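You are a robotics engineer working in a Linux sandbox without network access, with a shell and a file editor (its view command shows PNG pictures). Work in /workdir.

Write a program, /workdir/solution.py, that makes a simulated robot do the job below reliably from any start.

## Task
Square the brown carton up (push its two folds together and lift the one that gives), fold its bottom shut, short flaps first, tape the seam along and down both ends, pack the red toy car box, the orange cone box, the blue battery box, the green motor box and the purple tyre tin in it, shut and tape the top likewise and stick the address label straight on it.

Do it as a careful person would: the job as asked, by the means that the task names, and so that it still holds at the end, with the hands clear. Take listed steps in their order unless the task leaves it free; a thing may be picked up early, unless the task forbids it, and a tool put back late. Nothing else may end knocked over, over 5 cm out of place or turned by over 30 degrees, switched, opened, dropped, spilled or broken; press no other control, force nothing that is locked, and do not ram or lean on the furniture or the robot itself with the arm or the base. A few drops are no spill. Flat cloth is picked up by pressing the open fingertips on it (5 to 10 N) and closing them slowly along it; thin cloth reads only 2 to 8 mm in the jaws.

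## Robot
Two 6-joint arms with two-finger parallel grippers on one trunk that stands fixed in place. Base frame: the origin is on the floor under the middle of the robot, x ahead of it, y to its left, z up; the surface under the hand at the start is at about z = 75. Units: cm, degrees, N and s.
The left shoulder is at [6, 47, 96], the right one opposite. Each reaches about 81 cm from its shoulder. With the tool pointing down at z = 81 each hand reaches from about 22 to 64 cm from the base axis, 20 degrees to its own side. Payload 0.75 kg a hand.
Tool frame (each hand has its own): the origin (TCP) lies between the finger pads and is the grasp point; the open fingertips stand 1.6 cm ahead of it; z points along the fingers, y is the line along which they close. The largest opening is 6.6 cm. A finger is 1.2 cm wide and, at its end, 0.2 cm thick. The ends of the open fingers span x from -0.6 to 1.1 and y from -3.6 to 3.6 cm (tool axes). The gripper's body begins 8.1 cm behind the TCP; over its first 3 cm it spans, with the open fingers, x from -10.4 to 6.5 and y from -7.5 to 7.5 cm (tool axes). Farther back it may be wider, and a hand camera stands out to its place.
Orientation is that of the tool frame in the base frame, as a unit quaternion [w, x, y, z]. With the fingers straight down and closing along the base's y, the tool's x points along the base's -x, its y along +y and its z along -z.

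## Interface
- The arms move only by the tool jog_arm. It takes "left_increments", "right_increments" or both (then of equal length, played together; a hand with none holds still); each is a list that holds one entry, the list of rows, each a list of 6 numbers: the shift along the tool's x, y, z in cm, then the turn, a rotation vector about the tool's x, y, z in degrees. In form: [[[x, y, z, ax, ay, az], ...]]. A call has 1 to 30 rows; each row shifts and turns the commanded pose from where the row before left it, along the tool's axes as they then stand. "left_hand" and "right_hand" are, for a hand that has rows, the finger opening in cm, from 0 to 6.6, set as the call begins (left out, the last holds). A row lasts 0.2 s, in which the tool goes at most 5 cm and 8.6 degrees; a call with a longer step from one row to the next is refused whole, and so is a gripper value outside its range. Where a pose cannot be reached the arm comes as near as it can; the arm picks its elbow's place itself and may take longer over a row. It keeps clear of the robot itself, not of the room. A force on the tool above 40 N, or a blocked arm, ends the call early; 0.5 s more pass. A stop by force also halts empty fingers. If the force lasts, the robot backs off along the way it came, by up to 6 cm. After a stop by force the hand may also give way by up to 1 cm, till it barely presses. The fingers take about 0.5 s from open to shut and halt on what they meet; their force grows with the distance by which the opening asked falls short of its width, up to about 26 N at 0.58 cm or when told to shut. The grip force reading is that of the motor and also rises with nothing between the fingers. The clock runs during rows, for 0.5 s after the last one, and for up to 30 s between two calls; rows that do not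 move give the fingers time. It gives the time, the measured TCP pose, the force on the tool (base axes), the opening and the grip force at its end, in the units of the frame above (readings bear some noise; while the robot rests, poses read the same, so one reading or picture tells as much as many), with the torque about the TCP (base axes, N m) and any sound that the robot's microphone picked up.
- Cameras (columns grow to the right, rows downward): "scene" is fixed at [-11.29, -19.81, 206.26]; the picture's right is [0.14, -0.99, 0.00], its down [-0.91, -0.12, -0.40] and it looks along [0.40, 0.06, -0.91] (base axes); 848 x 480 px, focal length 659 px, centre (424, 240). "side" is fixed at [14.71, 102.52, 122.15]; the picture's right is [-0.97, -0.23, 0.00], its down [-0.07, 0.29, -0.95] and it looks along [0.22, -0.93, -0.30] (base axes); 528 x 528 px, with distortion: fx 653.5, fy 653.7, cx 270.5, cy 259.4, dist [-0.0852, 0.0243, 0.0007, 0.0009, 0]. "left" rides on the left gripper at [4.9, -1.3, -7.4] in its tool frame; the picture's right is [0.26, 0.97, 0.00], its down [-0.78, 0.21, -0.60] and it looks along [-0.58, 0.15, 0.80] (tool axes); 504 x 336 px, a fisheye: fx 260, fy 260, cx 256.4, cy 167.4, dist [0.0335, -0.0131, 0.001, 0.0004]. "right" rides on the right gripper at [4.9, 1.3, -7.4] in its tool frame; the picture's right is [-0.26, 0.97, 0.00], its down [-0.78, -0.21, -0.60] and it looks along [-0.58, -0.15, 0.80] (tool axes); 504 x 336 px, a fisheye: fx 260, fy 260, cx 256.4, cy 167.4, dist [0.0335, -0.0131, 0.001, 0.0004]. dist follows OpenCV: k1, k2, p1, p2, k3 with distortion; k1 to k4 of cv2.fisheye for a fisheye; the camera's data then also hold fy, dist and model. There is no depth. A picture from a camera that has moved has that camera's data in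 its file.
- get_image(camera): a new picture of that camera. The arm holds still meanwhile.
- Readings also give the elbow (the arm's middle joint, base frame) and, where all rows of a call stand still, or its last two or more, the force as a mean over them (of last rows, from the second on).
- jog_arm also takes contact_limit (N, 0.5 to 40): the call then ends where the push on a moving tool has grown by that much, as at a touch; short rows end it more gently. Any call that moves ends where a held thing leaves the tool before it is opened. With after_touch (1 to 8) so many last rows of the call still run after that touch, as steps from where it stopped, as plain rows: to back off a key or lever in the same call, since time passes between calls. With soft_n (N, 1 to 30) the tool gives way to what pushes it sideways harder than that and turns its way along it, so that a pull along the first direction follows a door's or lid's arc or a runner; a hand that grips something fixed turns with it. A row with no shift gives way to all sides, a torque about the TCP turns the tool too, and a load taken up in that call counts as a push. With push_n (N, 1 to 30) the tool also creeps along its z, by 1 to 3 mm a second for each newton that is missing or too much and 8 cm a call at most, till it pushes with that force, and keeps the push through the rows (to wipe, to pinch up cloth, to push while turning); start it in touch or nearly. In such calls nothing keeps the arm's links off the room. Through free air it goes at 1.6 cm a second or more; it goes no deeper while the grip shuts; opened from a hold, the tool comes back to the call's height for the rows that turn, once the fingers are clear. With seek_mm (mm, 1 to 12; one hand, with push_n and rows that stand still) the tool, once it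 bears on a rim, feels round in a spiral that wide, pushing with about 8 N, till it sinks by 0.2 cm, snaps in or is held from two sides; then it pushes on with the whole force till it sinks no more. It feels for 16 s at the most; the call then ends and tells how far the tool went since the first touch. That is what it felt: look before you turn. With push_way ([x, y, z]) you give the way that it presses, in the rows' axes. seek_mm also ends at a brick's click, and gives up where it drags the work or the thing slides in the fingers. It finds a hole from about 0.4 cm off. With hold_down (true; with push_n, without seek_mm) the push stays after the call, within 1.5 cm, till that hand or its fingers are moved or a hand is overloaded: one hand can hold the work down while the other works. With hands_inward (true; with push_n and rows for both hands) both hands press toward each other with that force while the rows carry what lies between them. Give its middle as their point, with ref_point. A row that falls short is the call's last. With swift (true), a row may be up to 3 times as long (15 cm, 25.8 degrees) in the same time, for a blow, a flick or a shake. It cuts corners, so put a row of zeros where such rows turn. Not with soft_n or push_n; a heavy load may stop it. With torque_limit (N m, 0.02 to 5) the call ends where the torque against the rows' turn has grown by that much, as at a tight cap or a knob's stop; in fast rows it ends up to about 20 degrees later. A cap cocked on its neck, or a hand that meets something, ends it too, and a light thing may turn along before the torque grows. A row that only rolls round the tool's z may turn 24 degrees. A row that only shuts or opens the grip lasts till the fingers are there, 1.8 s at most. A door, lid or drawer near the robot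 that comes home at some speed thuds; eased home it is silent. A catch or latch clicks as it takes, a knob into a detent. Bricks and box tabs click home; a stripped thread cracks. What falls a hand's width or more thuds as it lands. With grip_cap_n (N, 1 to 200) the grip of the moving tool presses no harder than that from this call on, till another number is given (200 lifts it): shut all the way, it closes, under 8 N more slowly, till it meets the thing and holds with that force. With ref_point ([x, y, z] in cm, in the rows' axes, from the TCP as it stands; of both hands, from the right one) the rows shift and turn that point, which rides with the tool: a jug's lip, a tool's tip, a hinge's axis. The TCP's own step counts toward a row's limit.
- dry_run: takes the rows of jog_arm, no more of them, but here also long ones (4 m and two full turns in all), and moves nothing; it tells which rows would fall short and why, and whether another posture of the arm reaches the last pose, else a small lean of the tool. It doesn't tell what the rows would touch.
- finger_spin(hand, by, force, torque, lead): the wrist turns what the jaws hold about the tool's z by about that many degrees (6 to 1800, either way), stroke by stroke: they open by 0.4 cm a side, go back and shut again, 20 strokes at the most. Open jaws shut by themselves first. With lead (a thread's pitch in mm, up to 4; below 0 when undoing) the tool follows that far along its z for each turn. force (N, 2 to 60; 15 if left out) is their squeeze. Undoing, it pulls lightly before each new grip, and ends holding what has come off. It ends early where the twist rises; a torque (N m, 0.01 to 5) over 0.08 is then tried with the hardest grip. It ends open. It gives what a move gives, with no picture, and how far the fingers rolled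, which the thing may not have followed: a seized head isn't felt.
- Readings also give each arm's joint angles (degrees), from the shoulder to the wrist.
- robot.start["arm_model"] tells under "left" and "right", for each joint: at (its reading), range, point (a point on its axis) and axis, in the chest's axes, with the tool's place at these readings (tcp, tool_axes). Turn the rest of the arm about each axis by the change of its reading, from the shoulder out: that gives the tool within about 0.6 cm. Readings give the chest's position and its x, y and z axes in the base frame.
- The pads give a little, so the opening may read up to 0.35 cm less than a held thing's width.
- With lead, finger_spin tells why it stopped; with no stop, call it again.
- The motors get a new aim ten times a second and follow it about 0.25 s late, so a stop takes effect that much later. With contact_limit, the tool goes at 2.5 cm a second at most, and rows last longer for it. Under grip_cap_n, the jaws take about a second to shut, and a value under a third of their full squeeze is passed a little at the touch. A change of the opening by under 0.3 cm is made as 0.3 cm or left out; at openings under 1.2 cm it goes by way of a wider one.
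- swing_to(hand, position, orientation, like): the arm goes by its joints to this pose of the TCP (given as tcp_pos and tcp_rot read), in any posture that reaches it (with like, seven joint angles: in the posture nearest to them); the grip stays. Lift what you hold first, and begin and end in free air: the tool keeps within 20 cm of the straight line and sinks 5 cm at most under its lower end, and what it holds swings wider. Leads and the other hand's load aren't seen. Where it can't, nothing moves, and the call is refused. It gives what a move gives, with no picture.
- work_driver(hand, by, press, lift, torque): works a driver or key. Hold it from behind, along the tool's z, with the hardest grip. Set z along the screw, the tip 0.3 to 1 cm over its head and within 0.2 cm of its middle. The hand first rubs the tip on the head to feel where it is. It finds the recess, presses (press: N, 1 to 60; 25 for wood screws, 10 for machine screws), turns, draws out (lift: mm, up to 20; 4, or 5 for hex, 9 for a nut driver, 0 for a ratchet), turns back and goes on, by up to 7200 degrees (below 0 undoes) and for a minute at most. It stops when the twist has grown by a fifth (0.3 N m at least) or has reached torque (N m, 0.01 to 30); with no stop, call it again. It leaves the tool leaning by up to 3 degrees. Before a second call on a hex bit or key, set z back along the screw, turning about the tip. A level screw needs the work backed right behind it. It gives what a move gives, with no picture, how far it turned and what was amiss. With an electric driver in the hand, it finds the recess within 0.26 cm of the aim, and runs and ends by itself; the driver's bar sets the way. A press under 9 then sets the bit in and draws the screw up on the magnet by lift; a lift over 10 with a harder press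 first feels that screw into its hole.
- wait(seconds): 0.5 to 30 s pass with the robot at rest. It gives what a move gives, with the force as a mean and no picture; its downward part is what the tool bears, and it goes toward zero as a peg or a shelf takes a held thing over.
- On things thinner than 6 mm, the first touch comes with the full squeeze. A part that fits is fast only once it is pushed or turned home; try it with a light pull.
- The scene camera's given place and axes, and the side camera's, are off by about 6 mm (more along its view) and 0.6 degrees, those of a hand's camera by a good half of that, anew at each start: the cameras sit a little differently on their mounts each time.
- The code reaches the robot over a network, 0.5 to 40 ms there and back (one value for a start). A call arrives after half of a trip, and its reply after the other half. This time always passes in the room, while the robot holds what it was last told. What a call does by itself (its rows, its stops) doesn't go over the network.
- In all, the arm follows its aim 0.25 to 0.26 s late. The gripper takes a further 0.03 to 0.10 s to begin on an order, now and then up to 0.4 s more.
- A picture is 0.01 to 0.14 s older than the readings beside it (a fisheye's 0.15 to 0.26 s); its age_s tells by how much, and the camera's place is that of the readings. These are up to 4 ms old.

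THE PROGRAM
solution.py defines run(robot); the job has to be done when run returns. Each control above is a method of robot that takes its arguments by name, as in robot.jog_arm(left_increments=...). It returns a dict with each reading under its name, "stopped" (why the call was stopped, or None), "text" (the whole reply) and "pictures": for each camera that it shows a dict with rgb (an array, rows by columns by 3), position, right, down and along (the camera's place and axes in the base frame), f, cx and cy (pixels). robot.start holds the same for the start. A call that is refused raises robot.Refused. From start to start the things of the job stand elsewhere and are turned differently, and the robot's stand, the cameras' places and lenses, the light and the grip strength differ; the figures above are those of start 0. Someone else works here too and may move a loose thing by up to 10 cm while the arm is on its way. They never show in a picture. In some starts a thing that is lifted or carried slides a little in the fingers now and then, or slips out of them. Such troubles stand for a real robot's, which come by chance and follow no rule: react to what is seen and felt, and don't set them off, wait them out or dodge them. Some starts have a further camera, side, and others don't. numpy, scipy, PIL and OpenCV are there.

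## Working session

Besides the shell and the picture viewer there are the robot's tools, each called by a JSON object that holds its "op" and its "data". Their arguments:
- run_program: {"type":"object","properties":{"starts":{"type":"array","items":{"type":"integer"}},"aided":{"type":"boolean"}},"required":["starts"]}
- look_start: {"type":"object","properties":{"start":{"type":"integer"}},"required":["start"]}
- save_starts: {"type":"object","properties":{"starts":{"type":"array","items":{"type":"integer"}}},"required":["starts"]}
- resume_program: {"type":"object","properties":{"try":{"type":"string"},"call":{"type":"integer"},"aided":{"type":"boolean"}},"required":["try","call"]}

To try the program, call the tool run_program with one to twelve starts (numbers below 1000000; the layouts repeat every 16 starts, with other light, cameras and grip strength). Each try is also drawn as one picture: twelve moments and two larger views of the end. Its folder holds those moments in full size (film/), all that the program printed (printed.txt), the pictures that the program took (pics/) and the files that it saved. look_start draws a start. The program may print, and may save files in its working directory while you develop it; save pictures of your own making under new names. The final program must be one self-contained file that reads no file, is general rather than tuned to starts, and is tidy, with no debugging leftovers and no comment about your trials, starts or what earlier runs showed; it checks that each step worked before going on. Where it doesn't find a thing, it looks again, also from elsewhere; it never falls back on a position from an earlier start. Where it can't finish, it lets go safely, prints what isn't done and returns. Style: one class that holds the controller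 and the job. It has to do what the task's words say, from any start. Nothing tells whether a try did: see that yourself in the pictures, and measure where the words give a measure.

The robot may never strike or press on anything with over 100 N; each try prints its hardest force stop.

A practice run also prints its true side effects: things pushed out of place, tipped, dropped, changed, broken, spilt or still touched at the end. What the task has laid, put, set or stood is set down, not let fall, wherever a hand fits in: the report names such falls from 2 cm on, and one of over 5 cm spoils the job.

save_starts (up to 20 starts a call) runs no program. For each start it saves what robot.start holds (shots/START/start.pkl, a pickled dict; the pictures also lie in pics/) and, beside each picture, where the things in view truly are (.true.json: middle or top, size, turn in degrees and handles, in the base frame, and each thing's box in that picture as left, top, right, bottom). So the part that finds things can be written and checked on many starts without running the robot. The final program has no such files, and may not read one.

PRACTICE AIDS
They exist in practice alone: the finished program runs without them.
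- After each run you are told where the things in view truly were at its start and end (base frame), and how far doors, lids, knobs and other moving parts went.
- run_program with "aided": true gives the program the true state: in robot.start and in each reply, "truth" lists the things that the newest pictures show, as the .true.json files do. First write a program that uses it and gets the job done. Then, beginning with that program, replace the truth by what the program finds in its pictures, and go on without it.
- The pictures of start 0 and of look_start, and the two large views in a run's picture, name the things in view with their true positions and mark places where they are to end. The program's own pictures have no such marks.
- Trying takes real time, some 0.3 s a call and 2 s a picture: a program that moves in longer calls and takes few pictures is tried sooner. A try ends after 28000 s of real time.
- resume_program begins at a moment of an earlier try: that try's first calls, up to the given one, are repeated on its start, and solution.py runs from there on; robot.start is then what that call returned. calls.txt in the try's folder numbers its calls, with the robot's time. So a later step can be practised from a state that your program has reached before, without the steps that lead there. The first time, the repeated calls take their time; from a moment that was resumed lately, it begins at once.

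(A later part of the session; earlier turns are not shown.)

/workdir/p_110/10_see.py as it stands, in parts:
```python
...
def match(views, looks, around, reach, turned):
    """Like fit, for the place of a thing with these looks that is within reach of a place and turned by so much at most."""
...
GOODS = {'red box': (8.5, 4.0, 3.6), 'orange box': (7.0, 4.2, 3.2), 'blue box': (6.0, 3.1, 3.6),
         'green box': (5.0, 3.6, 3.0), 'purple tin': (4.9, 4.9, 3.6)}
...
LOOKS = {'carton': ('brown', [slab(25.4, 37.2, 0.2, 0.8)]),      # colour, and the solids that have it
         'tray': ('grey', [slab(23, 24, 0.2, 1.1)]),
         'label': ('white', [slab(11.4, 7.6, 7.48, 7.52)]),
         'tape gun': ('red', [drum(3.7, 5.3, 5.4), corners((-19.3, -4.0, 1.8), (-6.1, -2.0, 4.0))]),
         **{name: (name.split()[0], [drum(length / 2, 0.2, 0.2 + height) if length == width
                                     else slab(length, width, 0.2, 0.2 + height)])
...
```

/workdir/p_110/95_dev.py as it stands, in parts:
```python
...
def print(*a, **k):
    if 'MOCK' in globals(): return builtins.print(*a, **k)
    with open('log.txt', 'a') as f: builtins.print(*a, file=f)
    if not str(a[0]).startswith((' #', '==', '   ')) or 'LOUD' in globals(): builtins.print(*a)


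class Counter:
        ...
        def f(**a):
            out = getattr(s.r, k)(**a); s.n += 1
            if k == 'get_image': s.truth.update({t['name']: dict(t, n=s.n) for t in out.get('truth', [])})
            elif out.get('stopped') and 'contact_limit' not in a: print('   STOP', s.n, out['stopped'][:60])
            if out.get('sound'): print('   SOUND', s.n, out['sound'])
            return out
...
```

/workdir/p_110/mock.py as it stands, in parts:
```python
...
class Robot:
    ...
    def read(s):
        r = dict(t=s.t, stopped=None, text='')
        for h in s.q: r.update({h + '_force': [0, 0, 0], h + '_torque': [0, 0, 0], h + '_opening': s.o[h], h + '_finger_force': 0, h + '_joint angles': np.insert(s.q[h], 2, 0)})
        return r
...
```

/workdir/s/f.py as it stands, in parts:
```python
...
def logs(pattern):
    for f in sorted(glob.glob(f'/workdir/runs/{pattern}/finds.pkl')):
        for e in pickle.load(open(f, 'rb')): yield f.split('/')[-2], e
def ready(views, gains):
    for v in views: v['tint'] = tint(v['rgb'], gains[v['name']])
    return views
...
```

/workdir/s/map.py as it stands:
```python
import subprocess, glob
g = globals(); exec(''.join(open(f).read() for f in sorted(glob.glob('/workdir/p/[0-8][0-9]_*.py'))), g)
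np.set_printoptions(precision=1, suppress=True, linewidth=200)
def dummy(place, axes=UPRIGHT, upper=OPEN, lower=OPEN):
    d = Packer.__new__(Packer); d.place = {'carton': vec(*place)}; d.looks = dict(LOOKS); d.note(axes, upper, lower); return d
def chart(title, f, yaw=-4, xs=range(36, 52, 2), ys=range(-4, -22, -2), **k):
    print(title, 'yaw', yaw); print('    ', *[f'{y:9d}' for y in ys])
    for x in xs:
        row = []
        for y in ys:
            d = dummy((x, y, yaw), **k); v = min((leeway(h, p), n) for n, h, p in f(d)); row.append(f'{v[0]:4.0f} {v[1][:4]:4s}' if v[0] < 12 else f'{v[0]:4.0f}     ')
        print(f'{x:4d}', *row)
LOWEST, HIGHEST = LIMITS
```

```bash
cd /workdir && cat p/30_square.py p/33_carry.py p/35_flaps.py
```

```text
    # ------------------------------------------------------------ the carton's state

    def note(self, axes, upper, lower):
        """Takes the carton to stand with these axes, turned by its heading, and with its flaps at these angles."""
        self.attitude, self.upper, self.lower = axes, upper, lower
        self.looks['carton'] = 'brown', resting(panels(axes, upper, lower))

    def body(self, place=None, axes=None):
        """The pose of the carton's middle, as it is or as it would rest at a place with these axes."""
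        middle, level = spot(self.place['carton'] if place is None else place)
        axes = self.attitude if axes is None else axes
        return middle - panels(axes, self.upper, self.lower)[..., 2].min() * Z, level @ axes

    def at(self, along, across, high):
        """The point so far along the carton's seam, across it and above its upper short flaps' hinges."""
        middle, axes = self.body()
        return middle + axes @ vec(along, across, RIM + high)

    def over_carton(self, place):
        """Whether a place lies within the upright carton's walls."""
        middle, axes = self.body()
        return np.all(np.abs((spot(place)[0] - middle) @ axes)[:2] < (11.3, 7.8))

    def finger(self, point, axes, across=0.0):
        """The pose for a fingertip at such a point, with tool axes given in the carton's."""
        return tip_at(self.at(*point), self.body()[1] @ axes, across)

    def stand_back(self):
        """Takes the hands to where their cameras see the carton from its sides; gives all cameras' pictures."""
        target = spot(self.place['carton'])[0] + 8 * Z
        self.travel(**{hand: easiest(hand, [self.viewpoint(hand, target, pointing(-azimuth * SIDE[hand], dip), 40)
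                                            for dip in (42, 55) for azimuth in (90, 105)]) for hand in SIDE},
                    left_hand=6.6, right_hand=6.6)
        return [self.look(name) for name in ('scene', *SIDE)]

    def find_carton(self):
        """Finds the opened carton from above and from its sides; gives the angle between its walls.

        After it has been carried, it may stand as was meant or have fallen back to how it stood before.
        """
        views = self.stand_back()
        if self.former:
            guises = (self.attitude, self.upper, self.lower), self.former
            found = [match(views, ('brown', resting(panels(*guise))), self.place['carton'], 18, 85) for guise in guises]
            self.say('guises', *[np.append(*result[:2]) for result in found], cams=())
            best = int(found[1][1] > found[0][1])
            self.note(*guises[best])
            self.place['carton'], self.former = found[best][0], None
        views = self.seek('carton', views)
        figures, score, share = fit(views, 'brown', lambda at: within(at, resting(panels(self.attitude, self.upper, self.lower, at[3]))),
                                    np.append(self.place['carton'], 88), vec(0.4, 0.4, 2, 3))
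        self.place['carton'] = figures[:3]
        self.say('square', figures, score, share, cams=())
        return figures[3]

    # ------------------------------------------------------------ squaring the carton

    def stop_pose(self, place, along, inward, high, lean=26):
        """The left hand's pose with its shut fingers at the flat carton's left fold."""
        return tip_at(within(place, (along, 19.2 - inward, high + 0.25)), turn(Z, place[2]) @ pointing(-90, 90 - lean, 180))

    def lift_pose(self, place, along, inward, high, lean=14):
        """The right hand's pose with the pad of its outer finger at the flat carton's right fold."""
        return tip_at(within(place, (along, inward - 18.5, high)), turn(Z, place[2]) @ turn(X, lean) @ DOWN, -3.3)

    def make_room(self):
        """Slides the flat carton to where it lies straight and both its folds can be got at."""
        sheet = block((-12.7, -18.6, 0.5), (12.7, 18.6, 0.5))

        def merit(place):
            hands = [hand_points(self.stop_pose(place, -3, -1, 0.3), 0), hand_points(self.lift_pose(place, -3, -1.5, 0.3))]
            return (3 * min(self.room(np.vstack([within(place, sheet), *hands]), 'carton'), 2) - 0.3 * abs(place[2])
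                    - 0.2 * abs(place[0] - near) - max(near - place[0], 0) - 0.1 * abs(place[1] + 17))

        near = max(42, self.place['table'][0] + 13)
        for _ in range(4):
            above = self.viewpoint('right', spot(self.place['tape gun'])[0] - 8 * X, pointing(45, 70), 40)
            self.travel(right=above)
            views = [self.look('scene'), self.look('right')]
            self.seek('tape gun', views)
            self.seek('carton', views)
            now = self.place['carton']
            best = max((vec(near + x, y, angle) for x in (0, 2) for y in range(-30, -5) for angle in (-8, 0, 8)), key=merit)
            if merit(now) > merit(best) - 1.5:
                return
            press = [tip_at(within(place, (-2, -4, 1)), turn(Z, place[2]) @ DOWN) for place in np.linspace(now, best, 6)]
            self.travel(right=shifted(press[0], 2 * Z), right_hand=6.6)
            sink = -(self.touch('right', press[0]) + 1.0) * Z
            self.move(right=[shifted(pose, sink) for pose in press], step=0.8, angle=3, touching=['right'])
            self.move(right=shifted(press[-1], 5 * Z), step=1)

    def square_up(self):
        """Pushes the two folds together, lifts the right one and takes it over till the walls stand square."""
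        for height in (0.8, 0.65, 0.95, 0.5, 0.8):
            self.make_room()
            if self.raise_fold(self.place['carton'], height):
                return
        raise RuntimeError('the carton does not open')

    def raise_fold(self, place, height):
        """One go at it, with the right fingertip so high against its fold; tells whether the carton gave."""
        def left(inward, high, lean=26):
            return self.stop_pose(place, -3, inward, high + level['left'], lean)

        def right(inward, high, lean=14):
            return self.lift_pose(place, -3, inward, high + level['right'], lean)

        def follow(*angles):
            squeeze = np.interp(angles, (2, 10, 25, 45, 70, 90), (0.5, 2.1, 2.1, 1.2, 0.7, 0.3))
            self.move(left=[left(np.interp(a, (2, 10, 45, 90), (-0.3, 0.6, 0.3, -0.5)), np.interp(a, (60, 78), (-0.3, 3)),
                                 np.interp(a, (60, 82), (26, 36))) for a in angles],
                      right=[right(first + 15 * (1 - cos(a)) + more, height - 0.5 + 15 * sin(a) - np.interp(a, (25, 60), (0, 1.3)),
                                   np.interp(a, (30, 90), (14, 4))) for a, more in zip(angles, squeeze)],
                      step=0.7, touching=SIDE)

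        def span():
            return np.linalg.norm(self.tip('left') - self.tip('right', -3.3))

        level = dict.fromkeys(SIDE, 0)
        self.travel(left=left(-1, 4), right=right(-1.5, 4), left_hand=0, right_hand=6.6)
        self.move(left=left(-1, 1.5), right=right(-1.5, 1.5), step=1)
        level['left'], level['right'] = -self.touch('left', left(-1, 0)), -self.touch('right', right(-1.5, 0))
        self.move(left=left(-0.8, 0), right=right(-1.5, height), step=0.5)
        self.move(left=left(-0.3, -0.3), right=right(-0.6, height), step=0.4, touching=SIDE)
        first = self.touch('right', right(-0.6, height), turn(Z, place[2]) @ Y, 3.5, needed=False) - 0.6
        flat = span()
        self.say('at folds', level, first, flat)
        if first < 2:
            follow(*range(4, 17, 2))
            follow(*range(19, 38, 3))
            self.say('pushed', span() - flat)
        if first >= 2 or not 0.8 < flat - span() < 4.5 or self.lag('right') @ Y > -0.4:
            self.move(left=[left(-0.8, 0)] * 2 + [left(-1, 5)], right=[right(1, 2), right(-1.5, 2), right(-1.5, 5)], step=0.7)
            return False
        follow(*range(40, 62, 3))
        follow(*range(64, 92, 3))
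        self.say('arc')
        top = vec(*self.tip('right', 3.3)[:2], TABLE + 15.75 + level['right'])
        self.move(right=pushing(tip_at(top, turn(Z, place[2]) @ turn(X, -4) @ DOWN, 3.3), (0, 3, -19)), angle=2)
        self.move(left=[left(-2, 5, 36), left(-6, 12, 36)], step=1.5)
        self.say('held')
        self.place['carton'] = vec(*within(place, (0, 7.6 + first, 0))[:2], place[2])
        self.note(LYING, OPEN, OPEN)
        return True

    def lock_square(self):
        """Folds in the left short flap, which keeps the walls square."""
        place = self.place['carton']

        def push(angle, out=0.5):
            point = (-4.65 - 5.5 * cos(angle) - out * sin(angle), 11.3 - 5.5 * sin(angle) + out * cos(angle), 8)
            return tip_at(within(place, point), turn(Z, place[2]) @ pointing(-30, 20))

        self.travel(left=shifted(push(-20), 5 * Y + 4 * Z))
        self.move(left=push(-20))
        self.move(left=[pushing(push(angle), np.interp(angle, (0, 35), (0, 4)) * vec(sin(angle), -cos(angle), 0))
                        for angle in range(-10, 101, 10)], step=1)
        self.say('flap')
        self.move(left=[push(70), push(30, 1.5), shifted(push(-20), 3 * Y + 2 * Z), shifted(push(-20), 5 * Y + 7 * Z)], step=1.5)
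        self.move(right=[shifted(self.aim['right'], up * Z) for up in (0, 1, 6)], step=1)
        self.note(LYING, (48, 0, 0, 0), OPEN)


    # ------------------------------------------------------------ moving the carton

    def tray_edge(self):
        return within(self.place['tray'], LOOKS['tray'][1][0])[:, 1].min()

    def bench(self):
        """The place at which both hands can work on the carton's upper end."""
        return vec(np.interp(self.place['table'][0], (15, 23, 31, 37), (36, 41, 41, 46)), min(-12, self.tray_edge() - 13.5), -5)

    def berth(self):
        """The place at which the carton is packed."""
        return vec(self.bench()[0] - 2, min(-19, self.tray_edge() - 27), 0)

    def course(self, place, tip=0, yaw=0, lift=2.0):
        """The poses by which the carton goes to a place just above the table, tipped forward and turned on the way."""
        poses, start = [], self.place['carton']
        for t in np.linspace(0, 1, 13):
            axes = turn(Z, yaw * np.interp(t, (0.3, 1), (0, 1))) @ turn(Y, tip * np.interp(t, (0, 0.7), (0, 1))) @ self.attitude
            poses.append(shifted(self.body(start + t * (place - start), axes), lift * Z))
        self.place['carton'], self.former = place, (self.attitude, self.upper, self.lower)
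        self.note(axes, self.upper, self.lower)
        return poses + [self.body()]

    def carry(self, along, slant, place, **way):
        """Takes the carton to a place by its upper right flap, gripped so far along it with the tool at this slant."""
        grasp = turn(Y, -slant) @ DOWN

        def on_flap(body, back=0.0):
            return body[0] + body[1] @ (vec(along, -7.7, 10.6) - back * grasp[:, 2]), body[1] @ grasp

        self.travel(right=shifted(on_flap(self.body(), 6), 1.5 * Z), right_hand=6.6)
        self.confirm('carton')
        self.move(right=[shifted(on_flap(self.body(), 1.5), 1.0 * Z), on_flap(self.body())], step=1.5)
        self.grip('right', 0, touching=['right'], grip_cap_n=200)
        self.say('taken', self.opening('right'))
        require(0.12 < self.opening('right') < 0.8, 'the flap is not between the fingers')
        self.move(right=[on_flap(body) for body in self.course(place, **way)], step=1.5, angle=5, touching=['right'])
        self.say('carried', self.opening('right'))
        self.grip('right', 4)
        self.move(right=on_flap(self.body(), 6))
        self.find_carton()

    def upright(self):
        return self.attitude[2, 2] > 0.5

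    def bring(self, place):
        """Takes the upright carton to a place, unless it is about there."""
        def there():
            return apart(self.place['carton'], place) < 4.5 and abs(self.place['carton'][2] - place[2]) < 13

        if not there():
            self.carry(0, 10, place, lift=0.2 if self.lower == SHUT else 2)
        require(there(), 'the carton has not come to its place')

    def stand_up(self):
        """Stands the lying carton on its far end, with its seam away from the robot."""
        if not self.upright():
            self.carry(1, 20, self.bench(), tip=90, yaw=-90)
        require(self.upright(), 'the carton has not stood up')

    def tip_forward(self):
        """Takes the carton between both hands and sets it on its far wall."""
        def clasping(bodies, gap, force=0):
            return {hand: [pushing(tip_at(middle + axes @ vec(1.2 * side - 3.4, side * (7.85 + gap), 0.5),
                                          axes @ pointing(-90 * side, 0, -10 * side)), -side * force * axes[:, 1])
                           for middle, axes in bodies] for hand, side in SIDE.items()}

        self.travel(**{hand: shifted(poses[0], 4 * Z) for hand, poses in clasping([self.body()], 4).items()}, left_hand=6.6, right_hand=6.6)
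        self.confirm('carton')
        self.move(**clasping([self.body()], 1.5), step=1.5)
        for gap in np.arange(0.6, -2.5, -0.4):
            self.move(**clasping([self.body()], gap), step=0.5, touching=SIDE)
            held = (self.lag('left') - self.lag('right'))[1]
            if held > 1:
                break
        require(held > 1, 'the carton is not between the hands')
        gap += held / 2
        self.move(**clasping([self.body()], gap, 7), step=0.5)
        self.say('clasped', gap, held)
        course = self.course(self.place['carton'] * (1, 1, 0), tip=90)
        leaving = clasping([self.body()], gap), clasping([self.body()], 4)
        self.note(turn(Y, -90), OPEN, SHUT)
        self.move(**clasping(course, gap, 7), step=1, angle=4)
        self.say('tipped')
        self.move(**leaving[0], step=0.5, touching=SIDE)
        self.move(**leaving[1], step=1)
        self.find_carton()

    def turn_over(self):
        """Sets the carton on its far wall and then on its taped end, at the place for packing."""
        if self.upper == SHUT:
            self.tip_forward()
        if not self.upright():
            self.carry(2, -12, self.berth(), tip=90)
        require(self.upright() and self.lower == SHUT, 'the carton has not turned over')

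    # ------------------------------------------------------------ folding an end shut

    def on_near_flap(self, angle, off=0.0):
        """The left hand's pose with its shut fingers on the near short flap at this angle, or so far off it."""
        radius, out = np.interp(angle, (30, 100), (5.2, 3.9)), 0.3 + off
        pose = self.finger((-11.3 + radius * sin(angle) - out * cos(angle), np.interp(angle, (80, 102), (-1, 1)),
                            radius * cos(angle) + out * sin(angle)), pointing(-25, 42, -60))
        force = 0 if off else np.interp(angle, (0, 35), (0, 4))
        return pushing(pose, self.body()[1] @ (force * vec(cos(angle), 0, -sin(angle))))

    def on_far_flap(self, angle, off=0.0, astride=False):
        """The right hand's pose with the farther of its open fingers on the far short flap at this angle, or so far off it.

        Astride, it is the nearer finger, and the farther one ends up against the far wall.
        """
        radius = np.interp(angle, (102, 104), (4.9, 6.4)) if astride else np.interp(angle, (30, 95), (5.5, 6.6))
        lean, dip = np.interp(angle, (20, 90), (28, 12)), np.interp(angle * astride, (30, 100), (78, 90))
        pose = self.finger((11.3 - radius * sin(angle) + (0.3 + off) * cos(angle), -1, radius * cos(angle) + (0.2 + off) * sin(angle)),
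                           turn(X, lean) @ pointing(0, dip, 90), -3.3 if astride else 3.3)
        force = 0 if off else np.interp(angle - self.upper[0], (0, 35, 105), (0, 26, 38)) / radius
        return pushing(pose, self.body()[1] @ (force * vec(-cos(angle), 0, -sin(angle))))

    def wedging(self, along, high, force=0):
        """The right hand's pose with its open fingers between the short flaps' edges."""
        return pushing(self.finger((along, -3.6, high), pointing(0, 86, 90)), -force * Z)

    def on_long_flap(self, hand, angle, force=0.0, up=0.0, along=None):
        """The pose with the flank of the shut fingers on the edge of the hand's long flap, bearing down on it."""
        side, level = SIDE[hand], self.body()[1]
        axes = level @ pointing(-78 * side, np.interp(angle, (55, 85), (15, 26)), 180)
        edge = self.at(along or (-5.5 if hand == 'left' else 0), side * 7.7 * (1 - sin(angle)), 0.45 + 7.7 * cos(angle) + 0.17 * sin(angle) + up)
        return pushing((edge - axes @ vec(-1.2, 0, -0.4), axes), -force * Z)

    def crease(self, hand, first, last):
        """Folds the hand's long flap on between these angles."""
        self.move(**{hand: [self.on_long_flap(hand, angle, np.interp(angle, (35, 60, 85), (8.5, 6, 5.5)))
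                            for angle in range(first, last + 1, 5)]}, step=0.7)
        self.say(f'{hand} {last}')
        require(self.lag(hand)[2] < (0.75 if last < 60 else 1.5), f'the {hand} flap is jammed')

    def let_go(self, hand):
        """Lets the hand's long flap come up gently, and leaves it."""
        self.move(**{hand: [self.on_long_flap(hand, angle, np.interp(angle, (45, 80), (0, 4))) for angle in range(80, 34, -5)]
                     + [self.on_long_flap(hand, 20, up=3), shifted(self.on_long_flap(hand, 0, up=6), 4 * SIDE[hand] * Y)]}, step=1.5)

    def fold_short_flaps(self):
        """Folds both short flaps in, and leaves the right hand's open fingers holding them down."""
        near = [self.on_near_flap(min(angle + max(angle - 50, 0) / 3, 102)) for angle in range(-15, 106, 8)]
        creased = self.upper[0] > 0       # then the far flap cannot bear against the push on the near one
        far = [self.on_far_flap(angle, astride=creased) for angle in ((*range(30, 103, 8), 104) if creased else range(-15, 90, 8))]
        self.travel(left=self.on_near_flap(-25, 3), right=shifted(far[0], 4.5 * Z), left_hand=0, right_hand=6.6)
        self.confirm('carton')
        if creased:
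            self.move(left=near[0], right=far, step=1)
            self.say('pinned')
            self.move(left=near, step=1)
            self.say('near')
            self.move(right=[shifted(far[-1], 5 * Z), self.on_far_flap(70, 2), self.on_far_flap(75), self.on_far_flap(87)], step=1)
        else:
            self.move(left=near, right=far, step=1)
        self.say('short flaps')
        self.note(UPRIGHT, (90, 90, 0, 0), self.lower)
        before = self.place['carton']
        self.find('carton', [self.look('scene')], 6, 10)
        self.note(UPRIGHT, (55, 55, 0, 0), self.lower)
        require(apart(before, self.place['carton']) < 2.8, 'the carton has slid away from the near flap')
        self.move(right=[self.wedging(1.6, -0.4, 4), self.wedging(1.0, -1.8, 4)], step=0.7)
        self.say('far down')
        self.move(right=self.wedging(0, -3, 4), step=0.5)
        self.say('wedge')
        self.move(left=[self.on_near_flap(90, 1.5), self.on_near_flap(30, 5), self.on_near_flap(20, 9)], step=1.5)
        self.say('wedged')

    def fold_shut(self):
        """Folds the upper end's short flaps in and the left flap over them, which keeps them down; then the right flap."""
        if not self.upper[2]:
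            self.bring(self.bench())
            self.fold_short_flaps()
            self.travel(left=self.on_long_flap('left', 0, up=3))
            self.move(left=self.on_long_flap('left', 0), step=1)
            self.crease('left', 0, 40)
            self.move(right=[self.wedging(0, -2), self.wedging(0, 11), shifted(self.wedging(0, 15), -7 * Y)], step=2)
            self.crease('left', 45, 85)
            self.note(UPRIGHT, (90, 90, 42, 0), self.lower)
            self.let_go('left')
            self.find_carton()
        self.travel(right=self.on_long_flap('right', 0, up=3), right_hand=0)
        self.confirm('carton')
        self.move(right=self.on_long_flap('right', 0), step=1)
        self.crease('right', 0, 85)
        self.note(UPRIGHT, AJAR, self.lower)
        self.let_go('right')
        self.find_carton()

    def on_face(self, angle, off=0.0):
        """The right hand's pose with its shut fingertips on the creased right flap at this angle, or so far off it."""
        out, force = 0.65 + off, 0 if off else np.interp(angle, (40, 90), (0, 8))
        pose = self.finger((5.5, 5 * sin(angle) - out * cos(angle) - 7.7, 0.45 + 5 * cos(angle) + out * sin(angle)),
                           pointing(80, 55, 180))
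        return pushing(pose, self.body()[1] @ (force * vec(0, cos(angle), -sin(angle))))

    def holding(self, along, across, high, force=0, dip=28):
        """The left hand's pose with its shut fingers laid over the long flaps."""
        return pushing(self.finger((along, across, 1.35 + high), pointing(-80, dip, 180)), -force * Z)

    def hold_shut(self):
        """Closes both long flaps, the right one ahead, and leaves the left hand pressing on their seam."""
        self.travel(left=self.on_long_flap('left', 20, up=3, along=-3), right=self.on_face(20, 3), left_hand=0, right_hand=0)
        self.confirm('carton')
        angles = range(30, 91, 5)
        self.note(UPRIGHT, SHUT, self.lower)
        self.former = UPRIGHT, AJAR, self.lower
        self.move(left=[self.on_long_flap('left', angle, np.interp(angle, (35, 85), (0, 6)), along=-3) for angle in angles],
                  right=[self.on_face(min(30 + 1.3 * (angle - 30), 90)) for angle in angles], step=0.7)
        self.say('closed')
        self.move(left=[self.holding(-3, -2.4, 0, 8), self.holding(-3, -2.4, 0, 21)], step=0.5)
        self.move(right=[self.on_face(90, 0.5), self.on_face(90, 3), shifted(self.on_face(90, 7), -12 * Y)], step=2)
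        self.say('held')
```

```bash
cd /workdir && cat p/45_pack.py p/50_label.py p/90_run.py p/95_dev.py; cat p/b; cat s/fall.py
```

```text
    # ------------------------------------------------------------ packing

    def on_thing(self, name, place, dip, up=0.0, back=0.0, tilt=0.0):
        """The pose round a thing at this place, or so far above and behind; the hand points along the place's heading.

        With a tilt, hand and thing lean about one of the thing's lower edges.
        """
        (_, width, height), (middle, level) = GOODS[name], spot(place)
        edge, axes = -np.sign(tilt) * width / 2 * Y, level @ turn(X, tilt) @ pointing(0, dip)
        point = edge + turn(X, tilt) @ (vec(3.3 - abs(SLOTS[name][1]), 0, height - 0.3) - edge)
        return middle + level @ point + up * Z - back * axes[:, 2], axes

    def ease(self, hand, name, place, dip):
        """How well the hand can come down round a thing at this place; negative where it cannot."""
        poses = [self.on_thing(name, place, dip, *off) for off in ((0, 0), (1, 10), (8, 0))]
        free = min(leeway(hand, pose) for pose in poses) - 10
        if free < -10:
            return -99
        points = np.vstack([hand_points(pose, min(GOODS[name][1] + 1.6, 6.6)) for pose in poses])
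        return min(free, 12, 8 * self.room(points, name, 'tray'))

    def grasps(self, name, place, hands, dips):
        """Ways to take up a thing at this place, as ease, hand, place and dip, the best first."""
        length, width, _ = GOODS[name]
        places = [place + (0, 0, turned) for turned in range(0, 360, 30 if length == width else 180)]
        return sorted(((self.ease(hand, name, place, dip) - dip / 100, hand, place, dip)
                       for place in places for hand in hands for dip in dips), key=lambda grasp: -grasp[0])

    def holds(self, hand):
        return 2.3 < self.opening(hand) < 6.3

    def pick(self, name, hands, dips):
        """Takes a thing up by its sides, in the best of these ways; gives the hand and its dip."""
        width, before = GOODS[name][1], vec(0, 0, 0)
        for _ in range(4):
            _, hand, place, dip = self.grasps(name, self.place[name], hands, dips)[0]
            self.travel(**{hand: self.on_thing(name, place, dip, 1, 10), hand + '_hand': 6.6})
            if apart(place, before) < 0.8:
                break
            before = place
            self.seek(name, [self.look(hand), self.look('scene')])
        self.move(**{hand: self.on_thing(name, place, dip, 0.5, 3.5), hand + '_hand': min(width + 1.8, 6.6)}, step=2)
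        self.move(**{hand: self.on_thing(name, place, dip)}, step=1, touching=[hand])
        require(self.lag(hand)[2] < 1, f'the fingers do not get round the {name}')
        self.grip(hand, 0, touching=[hand], grip_cap_n=200)
        self.say('gripped', name, hand, dip, place, self.opening(hand))
        require(self.holds(hand), f'the {name} is not between the fingers')
        point, axes = self.on_thing(name, place, dip)
        self.load[hand] = (within(place, LOOKS[name][1][0]) - point) @ axes
        self.held[hand] = name, lambda: self.put_by(hand, name, dip)
        del self.place[name]
        self.move(**{hand: self.on_thing(name, place, dip, 6)}, step=1.5)
        return hand, dip

    def put(self, hand, name, place, dip, start, over, tilt=0.0):
        """Feels down from a height over a place till the thing rests on what is there, lets it go and rises so high."""
        pose = self.on_thing(name, place, dip, start, tilt=tilt)
        self.move(**{hand: pose}, step=1.5)
        sunk = self.touch(hand, pose, most=start + 1.2, needed=False, firm=0.7)
        self.say('down', name, self.opening(hand), start - sunk)
        require(self.holds(hand), f'the {name} has slipped')
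        self.grip(hand, min(self.opening(hand) + 1.2, 6.6), touching=[hand])
        self.load[hand], self.place[name] = np.zeros((0, 3)), place
        del self.held[hand]
        self.move(**{hand: [self.on_thing(name, place, dip, up, tilt=tilt) for up in (6, over)]}, step=2)

    def put_by(self, hand, name, dip):
        """Sets the thing down on the table, at a place from which the right hand can take it to the carton."""
        def merit(place):
            worst = min(8 * self.room(within(place, block((-4.5, -4, 0.5), (4.5, 4, 0.5))), 'platform'), self.ease(hand, name, place, dip))
            if worst > 0:
                worst = min(worst, max(self.ease('right', name, place + (0, 0, turned), 61) for turned in (0, 180)))
            return min(worst, 9) - 0.1 * apart(place, middle)

        edge = self.place['table'][0]
        middle = vec(max(38, edge + 8), self.place['carton'][1] + 20)
        place = max((vec(*(middle + (x, y)), angle) for x in (-8, -4, 0, 4, 8) for y in (-4, -1, 2, 5) for angle in range(0, 360, 30)
                     if middle[0] + x > edge + 6), key=merit)
        self.say('relay', place, merit(place), cams=())
        self.travel(**{hand: self.on_thing(name, place, dip, 7)})
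        self.put(hand, name, place, dip, 2, 7)

    def stow(self, name):
        """Takes a thing to its slot in the carton; the hand leans so that its body keeps clear of the end walls."""
        self.find_carton()
        self.bring(self.berth())
        self.park('left')
        self.pick(name, ['right'], [61])
        along, across = SLOTS[name]
        slot = vec(*self.at(along, across, 0)[:2], self.place['carton'][2] + 90 * np.sign(across))
        tilt = -6 * np.sign(along * across) * max(abs(along) - 2.8, 0)
        self.travel(right=self.on_thing(name, slot, 61, 20.5, tilt=tilt))
        self.confirm('carton')
        self.put('right', name, slot, 61, 5, 20.5, tilt)
        self.travel(right=self.vantage('right', self.at(0, 0, -8), Z, 32), right_hand=6.6)
        self.seek(name, [self.look('right')], 8, 30)

    def pack(self, name):
        """Puts a thing in the carton with the right hand; where that cannot get at it, it is first set beside the carton."""
        self.park()
        overview = self.look('scene')
        overview['clear'] *= unhidden(overview, [within(self.place['tape gun'], points) for points in BULK['tape gun']])
        for other in GOODS.keys() & self.place.keys() - {name}:
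            self.find(other, [overview])
        self.seek(name, [overview], 12, 90)
        if not self.over_carton(self.place[name]):
            if self.grasps(name, self.place[name], ['right'], [61])[0][0] < 3:
                hand, dip = self.pick(name, SIDE, (61, 75, 90))
                self.put_by(hand, name, dip)
            self.stow(name)
        require(self.over_carton(self.place[name]), f'the {name} is not in the carton')
        del self.place[name]

    # ------------------------------------------------------------ the label

    def pinching(self, place, along, high, dip, back=0.0):
        """The left hand's pose, so far behind a point over a label's place, for a label that dips away from it."""
        axes = spot(place)[1] @ turn(Y, dip) @ pointing(-13, 0, 90)
        return tip_at(within(place, (along, 0, high)) - back * axes[:, 2], axes)

    def take_label(self):
        """Pinches the label's overhang and peels it off the feeder."""
        self.seek('label', [self.look('scene')])
        place = self.place['label']
        self.travel(left=shifted(self.pinching(place, -4.4, 7.9, 18, 6), 3 * Z), left_hand=3.2)
        self.move(left=[self.pinching(place, -4.4, 7.9, 18, back) for back in (4, 0)], step=1)
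        self.grip('left', 0, touching=['left'], grip_cap_n=200)
        self.say('pinched', self.opening('left'))
        self.move(left=[self.pinching(place, along, high, dip) for along, high, dip in
                        ((-4.3, 9.4, 20), (-4, 12, 22), (-2.8, 16, 20), (-3.5, 19.5, 15))], step=0.7)

    def sight_label(self, place, along, high):
        """Where the label would come to lie that the hand holds over this place."""
        def model(at):
            return [within(at, [(along + x, y, high + z) for x, z in ends for y in (-3.8, 3.8)])
                    for ends in zip(curve(at[3]), curve(at[3])[1:])]

        def curve(droop):
            dips = 15 + droop * vec(0, 0.6, 0.9, 1)
            return np.cumsum([(-1.3 * cos(15), 1.3 * sin(15)), *zip(2.85 * cos(dips), -2.85 * sin(dips))], axis=0)

        seen = self.look('scene')
        at, _, share = fit([seen], 'white', model, np.append(place, 25), vec(0.5, 0.5, 3, 5))
        self.say('label', at, at[:3] - place, share)
        require(share > 0.5, 'the label is not in the hand')
        return at[:3]

    def dabbing(self, place, along, across, up=0.0):
        """The right hand's pose with its fingertips pressing on the label at this place, or so far above."""
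        pose = tip_at(within(place, (along, across, 10.8 + up)), spot(place)[1] @ pointing(85, 65, 180))
        return pushing(pose, (0 if up else -9) * Z)

    def lay_label(self):
        """Lays the label along the seam, its far end first, and presses it on before letting it go."""
        self.find('carton', [self.look('scene')])
        goal = vec(*self.at(0, 2.5, 0)[:2], self.place['carton'][2])
        self.move(left=self.pinching(goal, -3.4, 19.5, 15))
        place = 2 * goal - self.sight_label(goal, -3.4, 19.5)
        self.move(left=self.pinching(place, -3.4, 19.5, 15))
        self.travel(right=self.dabbing(goal, 3, -14, 6), right_hand=1.8)
        self.move(left=[self.pinching(place, *where) for where in ((-3.4, 16, 15), (-3.7, 14.5, 15), (-4.1, 13, 15), (-4.2, 12.2, 18))],
                  step=0.5)
        self.say('laid', self.label_truth(), cams=())
        self.move(right=[self.dabbing(goal, 3.9, 0, 3), self.dabbing(goal, 3.9, 0, 0.5), self.dabbing(goal, 3.9, 0),
                         self.dabbing(goal, 3.9, 0, 1.5), self.dabbing(goal, 1, 0, 1.5), self.dabbing(goal, 1, 0)], step=1)
        self.say('pinned', self.label_truth(), cams=())
        self.move(left=[self.pinching(place, -4.2, 12.5, 18)] * 4, left_hand=1.3)
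        self.say('opened', self.label_truth(), cams=())
        self.move(left=[self.pinching(place, -7, 12.5, 18), self.pinching(place, -9, 14, 18, 2)], step=0.5)
        self.say('left', self.label_truth(), cams=())
        self.move(right=self.dabbing(goal, 1, 0, 3), step=1)

    def label_on_carton(self):
        """The label's place on the carton's top, or None."""
        self.park()
        views = [self.look('scene')]
        self.find('carton', views)
        place, _, share = match(views, ('white', [slab(11.4, 7.6, 10.7, 10.9)]), self.place['carton'], 6, 35)
        self.say('on carton', place, place - self.place['carton'], share, self.label_truth(), cams=())
        return place if share > 0.6 and self.over_carton(place) else None

    def stick_label(self):
        """Sticks the label on the carton's top and presses it down all over."""
        if self.label_on_carton() is None:
            self.take_label()
            self.lay_label()
        place = self.label_on_carton()
        require(place is not None, 'the label is not on the carton')
        self.travel(right=self.dabbing(place, 0, 0, 3), right_hand=1.8)
        for along, across in [(along, across) for along in (0, -3.9, 3.9) for across in (0, -2.6, 2.6)]:
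            self.move(right=[self.dabbing(place, along, across, up) for up in (2.2, 0, 0, 0, 2.2)], step=1)
        place = self.label_on_carton()
        require(place is not None and abs(place[2] - self.place['carton'][2]) < 8, 'the label is not straight on the carton')

    # ------------------------------------------------------------ the job

    def steps(self):
        return [('finding the things', self.get_bearings), ('squaring the carton up', self.open_up),
                ('standing it up', self.stand_up), ('folding its bottom shut', self.fold_shut), ('taping its bottom', self.seal),
                ('turning it over', self.turn_over),
                *[(f'packing the {name}', lambda name=name: self.pack(name)) for name in GOODS],
                ('folding its top shut', self.fold_top), ('taping its top', self.seal), ('sticking the label on', self.stick_label)]

    def open_up(self):
        if self.attitude is None:
            self.square_up()
            self.lock_square()
        require(self.find_carton() > 72, 'its walls do not stand square')

    def fold_top(self):
        self.find_carton()
        self.fold_shut()

    def withdraw(self):
        """Puts down what the hands still hold, notes where they lost the rest, and draws them back."""
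        self.last = self.robot.wait(seconds=1)
        for hand in SIDE:
            point, axes = self.aim[hand] = self.pose(hand)
            self.rebase(hand)
            if hand in self.held and self.opening(hand) < 1:
                self.place[self.held.pop(hand)[0]] = (point + axes @ np.vstack([TIP, self.load[hand]]).mean(0)) * (1, 1, 0)
                self.load[hand], self.weight[hand], self.contact[hand] = np.zeros((0, 3)), [], TIP
        free = [hand for hand in SIDE if hand not in self.held]
        for hand in free:
            point, axes = self.aim[hand]
            self.grip(hand, min(self.opening(hand) + 1.5, 6.6))
            away = point + (6 * Z if axes[2, 2] < -0.75 else 2 * Z - 4 * axes[:, 2]), axes
            if leeway(hand, away) > 6:
                self.move(**{hand: away}, step=1.5)
        for hand in free:
            self.park(hand)
        for _, put_down in list(self.held.values()):
            put_down()
        self.park()

    def recover(self):
        """After a mishap: frees the hands, and looks at how things now are."""
        self.withdraw()
        if self.gun_astray:
            self.right_gun()
        if self.attitude is not None:
            self.find_carton()

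    def attempt(self, what, step):
        """Does a step, beginning anew after each mishap; tells whether it got done."""
        for again in range(TRIES):
            try:
                if again:
                    self.recover()
                step()
                return True
            except (RuntimeError, self.robot.Refused) as error:
                print(f'While {what}: {error}')
        return False


import pickle, glob, os, time
np.set_printoptions(precision=1, suppress=True, linewidth=200)


import builtins
def print(*a, **k):
    if 'MOCK' in globals(): return builtins.print(*a, **k)
    with open('log.txt', 'a') as f: builtins.print(*a, file=f)
    if not str(a[0]).startswith((' #', '==', '   ')) or 'LOUD' in globals(): builtins.print(*a)


class Counter:
    def __init__(s, robot): s.r = robot; s.n = 0; s.start = robot.start; s.Refused = getattr(robot, 'Refused', Exception); s.truth = {}
    def __getattr__(s, k):
        def f(**a):
            out = getattr(s.r, k)(**a); s.n += 1
            if k == 'get_image': s.truth.update({t['name']: dict(t, n=s.n) for t in out.get('truth', [])})
            elif out.get('stopped') and 'contact_limit' not in a: print('   STOP', s.n, out['stopped'][:60])
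            if out.get('sound'): print('   SOUND', s.n, out['sound'])
            return out
        return f


class Dev(Packer):
    def told(s, since=0):
        T = {n: t for n, t in s.robot.truth.items() if t['n'] > since}; c = T.get('brown carton')
        return (f"C{c['centre']} {c.get('yaw')} t{c.get('tilt')} " if c else '') + ' '.join(sorted(f"{n.split()[2][0]}{n.split()[3][0]}={t['now']:.0f}" for n, t in T.items() if n.startswith('brown') and 'now' in t and abs(t['now']) > 1 and n[13:] not in ('back wall',)))
    def label_truth(s):
        if 'MOCK' in globals() or not VERBOSE: return ''
        s.look('scene'); t = s.robot.truth.get('address label'); return f"{t['centre']} {t.get('yaw')} t{t.get('tilt')} {t.get('foot_top_z')}" if t else ''
    def gun_lies(s):
        t = s.robot.truth.get('red tape gun'); return f"G{t['centre']} {t.get('yaw')} t{t.get('tilt')} h{t.get('handles')}" if t else ''
    def gun_truth(s, n):
        t = s.robot.truth.get('red tape gun')
        if 'tape gun' in s.place or not t or t['n'] <= n or 'handles' not in t: return ''
        p, R = s.pose('right'); c = vec(*t['handles'][0]); w = vec(*t['centre']) - c; a = unit(np.cross(w, R[:, 1])); h = turn(a, -11.3) @ unit(w); b = np.cross(a, h)
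        P = c + 23.3 * h - 2.7 * b; m, K = s.body(); ht = R.T @ h
        return f"roller{(P - m) @ K - RIM * Z} lean {np.degrees(np.arcsin(h @ K[:, :2]))} swing {heading((-ht[0], ht[2])):.1f} off{R.T @ (P - p) - s.contact['right']}"
    def say(s, *a, cams=('scene',)):
        if 'MOCK' in globals() or not VERBOSE: return
        n = s.robot.n
        for c in cams: s.log.append(('say', a[0], {k: v for k, v in s.look(c).items() if k != 'tint'}, {h: s.pose(h) for h in SIDE}, s.gains, dict(s.robot.truth)))
        print(f' #{n}', *[np.round(v, 2) if isinstance(v, (float, np.ndarray)) else {k: round(float(w), 2) for k, w in v.items()} if isinstance(v, dict) else v for v in a], *[f"{h[0]}{s.lag(h)}" for h in SIDE], s.told(n), s.gun_truth(n))
    def keep(s, *a):
        if 'MOCK' not in globals(): s.log.append((*a, {}))
    def find(s, name, views, *a, **k):
        if 'MOCK' in globals(): return True
        before = s.place[name]; r = Packer.find(s, name, views, *a, **k)
        if s.index and (name not in GOODS or len(a) or len(views) > 1 or apart(before, s.place[name]) > 1):
            s.log.append((name, s.place[name], s.looks[name], [{k: v for k, v in p.items() if k != 'tint'} for p in views], s.gains, dict(s.robot.truth)))
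            print(f' #{s.robot.n} found' if r else f' #{s.robot.n} NOT FOUND', name, s.place[name], f'{apart(before, s.place[name]):.1f}', s.told(s.robot.n - 6) if name == 'carton' else '')
        return r


def saved_state(start):
    best = []
    for folder in sorted(glob.glob('/workdir/runs/*/calls.txt'))[-40:]:
        times = {int(l.split()[0]): float(l.split()[1]) for l in open(folder) if l[0].isdigit()}
        for path in glob.glob(folder[:-9] + 'state_*.pkl'):
            n = int(path.split('_')[-1][:-4])
            if abs(times.get(n, -9) - start['t']) < 0.3:
                st = pickle.load(open(path, 'rb'))
                best.append((abs(times[n] - start['t']) + sum(np.linalg.norm(forward(h, np.delete(start[h + '_joint angles'], 2) + st['offset'][h])[0] - st['aim'][h][0]) for h in SIDE), path, n))
    return min(best)[1:]


def run(robot):
    resumed = 'MOCK' not in globals() and ('arm_model' not in robot.start or robot.start.get('t', 1) > 0)
    d = Dev.__new__(Dev) if resumed else Dev(Counter(robot)); d.log = []; first = 0
    if 'MOCK' in globals(): robot.prepare(d); first = 1
    elif resumed:
        d.robot = Counter(robot); path, n = globals().get('STATE') or saved_state(robot.start); print('from', path[14:]); state = pickle.load(open(path, 'rb')); d.former = None; d.gun_astray = False; d.no_amber = True; d.__dict__.update(state); d.robot.n = n; d.last = d.robot.wait(seconds=0.5)
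        first = globals().get('STEP', state['index'] + 1)
        if 'PATCH' in globals(): PATCH(d)
    try:
        for d.index, (what, step) in list(enumerate(d.steps()))[first:globals().get('LAST')]:
            if 'MOCK' in globals(): robot.stage = f'{d.index} {what[-14:]}'; step(); continue
            if not d.attempt(what, step): print('FAIL', what, d.robot.n); break
            pickle.dump({k: v for k, v in d.__dict__.items() if k not in ('robot', 'log', 'last')}, open(f'state_{d.robot.n}.pkl', 'wb')); print(f'== {d.index} {what} #{d.robot.n} t={d.last["t"]:.0f}')
        else: 'MOCK' in globals() or print('ALL DONE')
    except RuntimeError as e: print('FAIL', what, d.robot.n, e)
    finally:
        if 'MOCK' not in globals(): pickle.dump(d.log, open('finds.pkl', 'wb'))
#!/bin/bash
# b [STEP] : build the dev solution
cd /workdir; cat p/[0-9][0-9]_*.py > solution.py; echo "VERBOSE = ${V:-1}" >> solution.py
[ -n "$1" ] && echo "STEP = $1" >> solution.py
python -m pyflakes solution.py 2>/dev/null | grep -v "STEP"; true
"""feasibility of hang_and_lay over fallen poses"""
import sys, pickle, collections, numpy as np
from multiprocessing import Pool
def one(st):
    g = {'MOCK': 1}; exec(compile(open('/workdir/solution.py').read(), 'solution', 'exec'), g); exec(open('/workdir/p/mockpatch.py').read(), g)
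    vec, rng = g['vec'], np.random.default_rng(st); out = []
    d = g['Dev'].__new__(g['Dev']); d.place = pickle.load(open('/workdir/s/places.pkl', 'rb'))[st]; d.place['platform'] = np.zeros(3); d.looks = dict(g['LOOKS']); d.former = None
    d.place['carton'] = d.bench(); d.note(g['UPRIGHT'], g['AJAR'], g['OPEN']); d.gun_home = d.place['tape gun']
    d.offset = {h: np.zeros(6) for h in g['SIDE']}; d.way = dict(d.offset); d.weight = {h: [] for h in g['SIDE']}; d.load = {h: np.zeros((0, 3)) for h in g['SIDE']}; d.contact = dict.fromkeys(g['SIDE'], g['TIP']); d.aim = {}; d.sent = {}; d.held = {}
    def send(rows, options):
        for r in rows.values(): r.clear()
        return True
    d.send = send; d.last = {'stopped': None}; d.rebase = lambda h: None; d.opening = lambda h: 2.2
    for i in range(40):
        at = vec(rng.uniform(max(d.place['table'][0], 28), 58), rng.uniform(-72, -32), rng.uniform(-180, 180), 0, 180 * rng.integers(2))
        d.aim['right'] = d.sent['right'] = d.aloft(0); d.place['tape gun'] = at[:3]
        try: d.hang_and_lay(at); r = 'ok'
        except RuntimeError as e:
            import traceback; r = [f.lineno for f in traceback.extract_tb(e.__traceback__) if f.name == 'hang_and_lay'][0], str(e)[10:]
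        butt = g['within'](at, (-16.6, -3 * g['cos'](at[4]), 0))
        out.append((st, at.round(), butt[:2].round(), r))
    return out
if __name__ == '__main__':
    R = sum(Pool(2).map(one, [0, 1, 2, 8, 12, 15]), [])
    print(sum(r[3] == 'ok' for r in R), len(R))
    for r in R:
        if r[3] != 'ok': print(*r)
```

```bash
cd /workdir && s/r 111_start0 'blue|While|==' 60 170; cat s/g8.py
```

```text
== 0 finding the things #45 t=92
== 1 squaring the carton up #89 t=172
== 2 standing it up #106 t=206
== 3 folding its bottom shut #149 t=291
While taping its bottom: some of the tape is missing
While taping its bottom: an arm was stopped on its way (stopped in row 10 (right hand): the held thing left the tool; the commanded pose is now the measured one)
== 4 taping its bottom #518 t=1088
== 5 turning it over #555 t=1150
== 6 packing the red box #619 t=1242
== 7 packing the orange box #686 t=1325
 #688 found blue box [46.6 11.4 89.8] 0.0 
 #692 found blue box [46.5 11.4 91.1] 0.1 
 #696 gripped blue box left 61 [ 46.5  11.4 271.1] 3.02 l[ 0.2 -0.1 -0.1] r[ 0.2  0.  -0.1] C[39.0, -20.5, 80.2] 0.0 t88 
 #707 down blue box 3.02 -1.2 l[-0.  -0.1  0.5] r[ 0.2 -0.  -0.1] C[39.0, -20.5, 80.2] 0.0 t88 
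 #722 found blue box [ 34.   -9.7 299. ] 0.1 
 #726 gripped blue box right 61 [ 34.   -9.7 299. ] 2.99 l[ 0.1  0.1 -0.1] r[ 0.1 -0.1 -0.3] C[39.0, -20.5, 80.2] 0.0 t88 
 #742 down blue box 2.99 1.11 l[ 0.1  0.2 -0.1] r[0.  0.3 0.7] C[39.0, -20.5, 80.2] 0.0 t88 
 #748 NOT FOUND blue box [ 38.5 -24.3  90.7] 0.0 
 #753 NOT FOUND blue box [ 38.5 -24.3  90.7] 0.0 
 #758 NOT FOUND blue box [ 38.5 -24.3  90.7] 0.0 
 #763 NOT FOUND blue box [ 38.5 -24.3  90.7] 0.0 
 #768 NOT FOUND blue box [ 38.5 -24.3  90.7] 0.0 
While packing the blue box: the blue box is not to be seen
 #784 NOT FOUND blue box [ 38.5 -24.3  90.7] 0.0 
 #789 NOT FOUND blue box [ 38.5 -24.3  90.7] 0.0 
 #794 NOT FOUND blue box [ 38.5 -24.3  90.7] 0.0 
 #799 NOT FOUND blue box [ 38.5 -24.3  90.7] 0.0 
 #804 NOT FOUND blue box [ 38.5 -24.3  90.7] 0.0 
While packing the blue box: the blue box is not to be seen
 #820 NOT FOUND blue box [ 38.5 -24.3  90.7] 0.0 
 #825 NOT FOUND blue box [ 38.5 -24.3  90.7] 0.0 
 #830 NOT FOUND blue box [ 38.5 -24.3  90.7] 0.0 
 #835 NOT FOUND blue box [ 38.5 -24.3  90.7] 0.0 
 #840 NOT FOUND blue box [ 38.5 -24.3  90.7] 0.0 
While packing the blue box: the blue box is not to be seen
FAIL packing the blue box 840
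exec(open('/workdir/s/f.py').read())
import sys
ims=[]
for spec in sys.argv[2:]:
    run,i=spec.split(':'); es=[e for r,e in logs(run) if e[0]==sys.argv[1]]; name,place,looks,views,gains,T=es[int(i)]; ready(views,gains)
    for v in views:
        for c in (None,looks[0]): ims.append(cv2.resize(draw(v,[within(place,p) for p in looks[1]],c),None,fx=.7,fy=.7,interpolation=cv2.INTER_AREA))
    print(run,{k:np.round(g,2) for k,g in gains.items()})
tile(ims,6)
```

```bash
cd /workdir && cat s/f.py; python s/g8.py 'blue box' 111_start0:3 111_start0:4 111_start0:5
```

```text
import pickle, time
exec(open('/workdir/s/map.py').read())
exec(open('/workdir/s/v.py').read().split("def bright")[1].join(["def bright", ""]).split("TOP =")[0])
def logs(pattern):
    for f in sorted(glob.glob(f'/workdir/runs/{pattern}/finds.pkl')):
        for e in pickle.load(open(f, 'rb')): yield f.split('/')[-2], e
def ready(views, gains):
    for v in views: v['tint'] = tint(v['rgb'], gains[v['name']])
    return views
def draw(seen, solids, colour=None, pad=25):
    im = bright(seen['rgb']) if colour is None else np.dstack([((likeness(seen, colour) + 1) * 127).astype('uint8')] * 3)
    P = pixel(seen, np.vstack(solids)); lo = np.maximum(P.min(0) - pad, 0).astype(int); hi = np.minimum(P.max(0) + pad, im.shape[1::-1]).astype(int)
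    k = 330 / max(hi - lo); im = cv2.resize(np.ascontiguousarray(im[lo[1]:hi[1], lo[0]:hi[0]]), None, fx=k, fy=k, interpolation=cv2.INTER_CUBIC)
    for s in solids:
        if len(s) == 4: s = np.vstack([np.linspace(s[i], s[j], 8) for i, j in ((0, 1), (1, 3), (3, 2), (2, 0))]); p = pixel(seen, s)
        else: p = cv2.convexHull(pixel(seen, s).astype('float32'))[:, 0]
        cv2.polylines(im, [np.round(((p - lo + .5) * k - .5) * 8).astype('int32')], True, (0, 255, 255), 1, cv2.LINE_AA, 3)
    return im
111_start0 {'scene': array([1.1, 1. , 1. ]), 'left': array([1.1, 1. , 1. ]), 'right': array([1., 1., 1.])}
111_start0 {'scene': array([1.1, 1. , 1. ]), 'left': array([1.1, 1. , 1. ]), 'right': array([1., 1., 1.])}
111_start0 {'scene': array([1.1, 1. , 1. ]), 'left': array([1.1, 1. , 1. ]), 'right': array([1., 1., 1.])}
```

View /workdir/v/a.png

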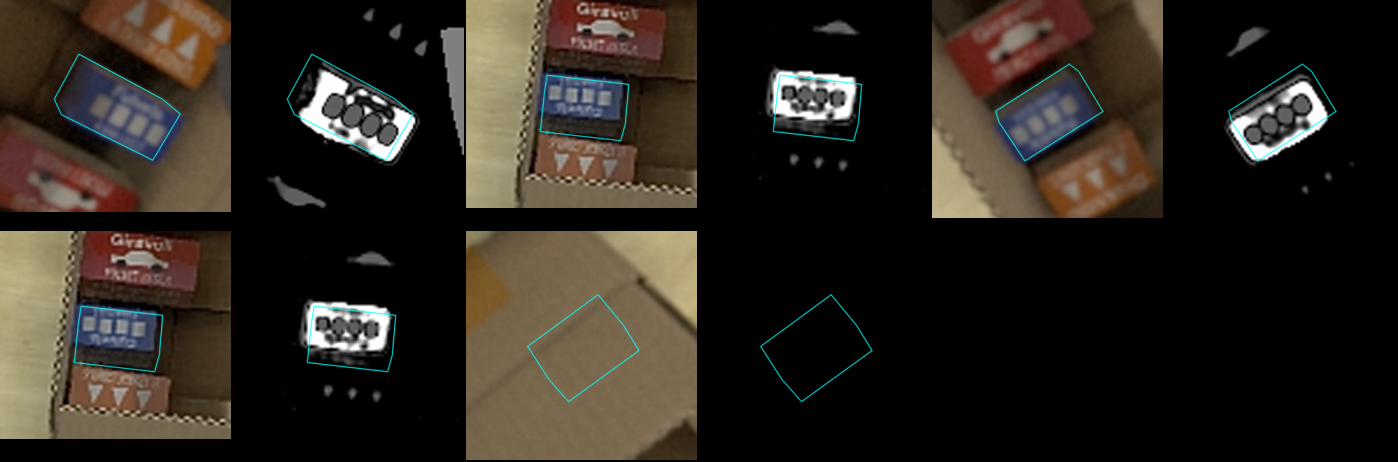

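```bash
cd /workdir && cat > s/g14.py <<'E'
exec(open('/workdir/s/f.py').read())
import sys, collections
R=collections.defaultdict(list)
for run,e in logs(sys.argv[1]):
    if e[0] in GOODS and len(e[3])==1 and e[3][0]['name']=='right':
        name,place,looks,views,gains,T=e; ready(views,gains)
        order=list(GOODS)
        for o in order[order.index(name):]:
            p,score,share=match(views,LOOKS[o],place,8,30)
            R[o,o==name].append(round(float(share),2))
for k in sorted(R): print(k,sorted(R[k]))
E
time python s/g14.py '1[01][12]_*'
```

```text
('blue box', False) [0.0, 0.0, 0.0, 0.0, 0.0, 0.0, 0.0, 0.0]
('blue box', True) [0.43, 0.51, 0.53, 0.54]
('green box', False) [0.0, 0.0, 0.0, 0.0, 0.0, 0.0, 0.0, 0.0, 0.0, 0.0, 0.0, 0.0]
('green box', True) [0.87, 0.88, 0.89]
('orange box', False) [0.88, 0.88, 0.91, 0.96]
('orange box', True) [0.75, 0.86, 0.98, 1.0]
('purple tin', False) [0.0, 0.0, 0.0, 0.0, 0.0, 0.0, 0.0, 0.0, 0.0, 0.0, 0.0, 0.0, 0.0, 0.0, 0.0]
('purple tin', True) [0.75, 0.77, 0.9]
('red box', True) [0.76, 0.78, 0.79, 0.82]
real	0m3.938s
user	0m2.011s
sys	0m2.031s
```

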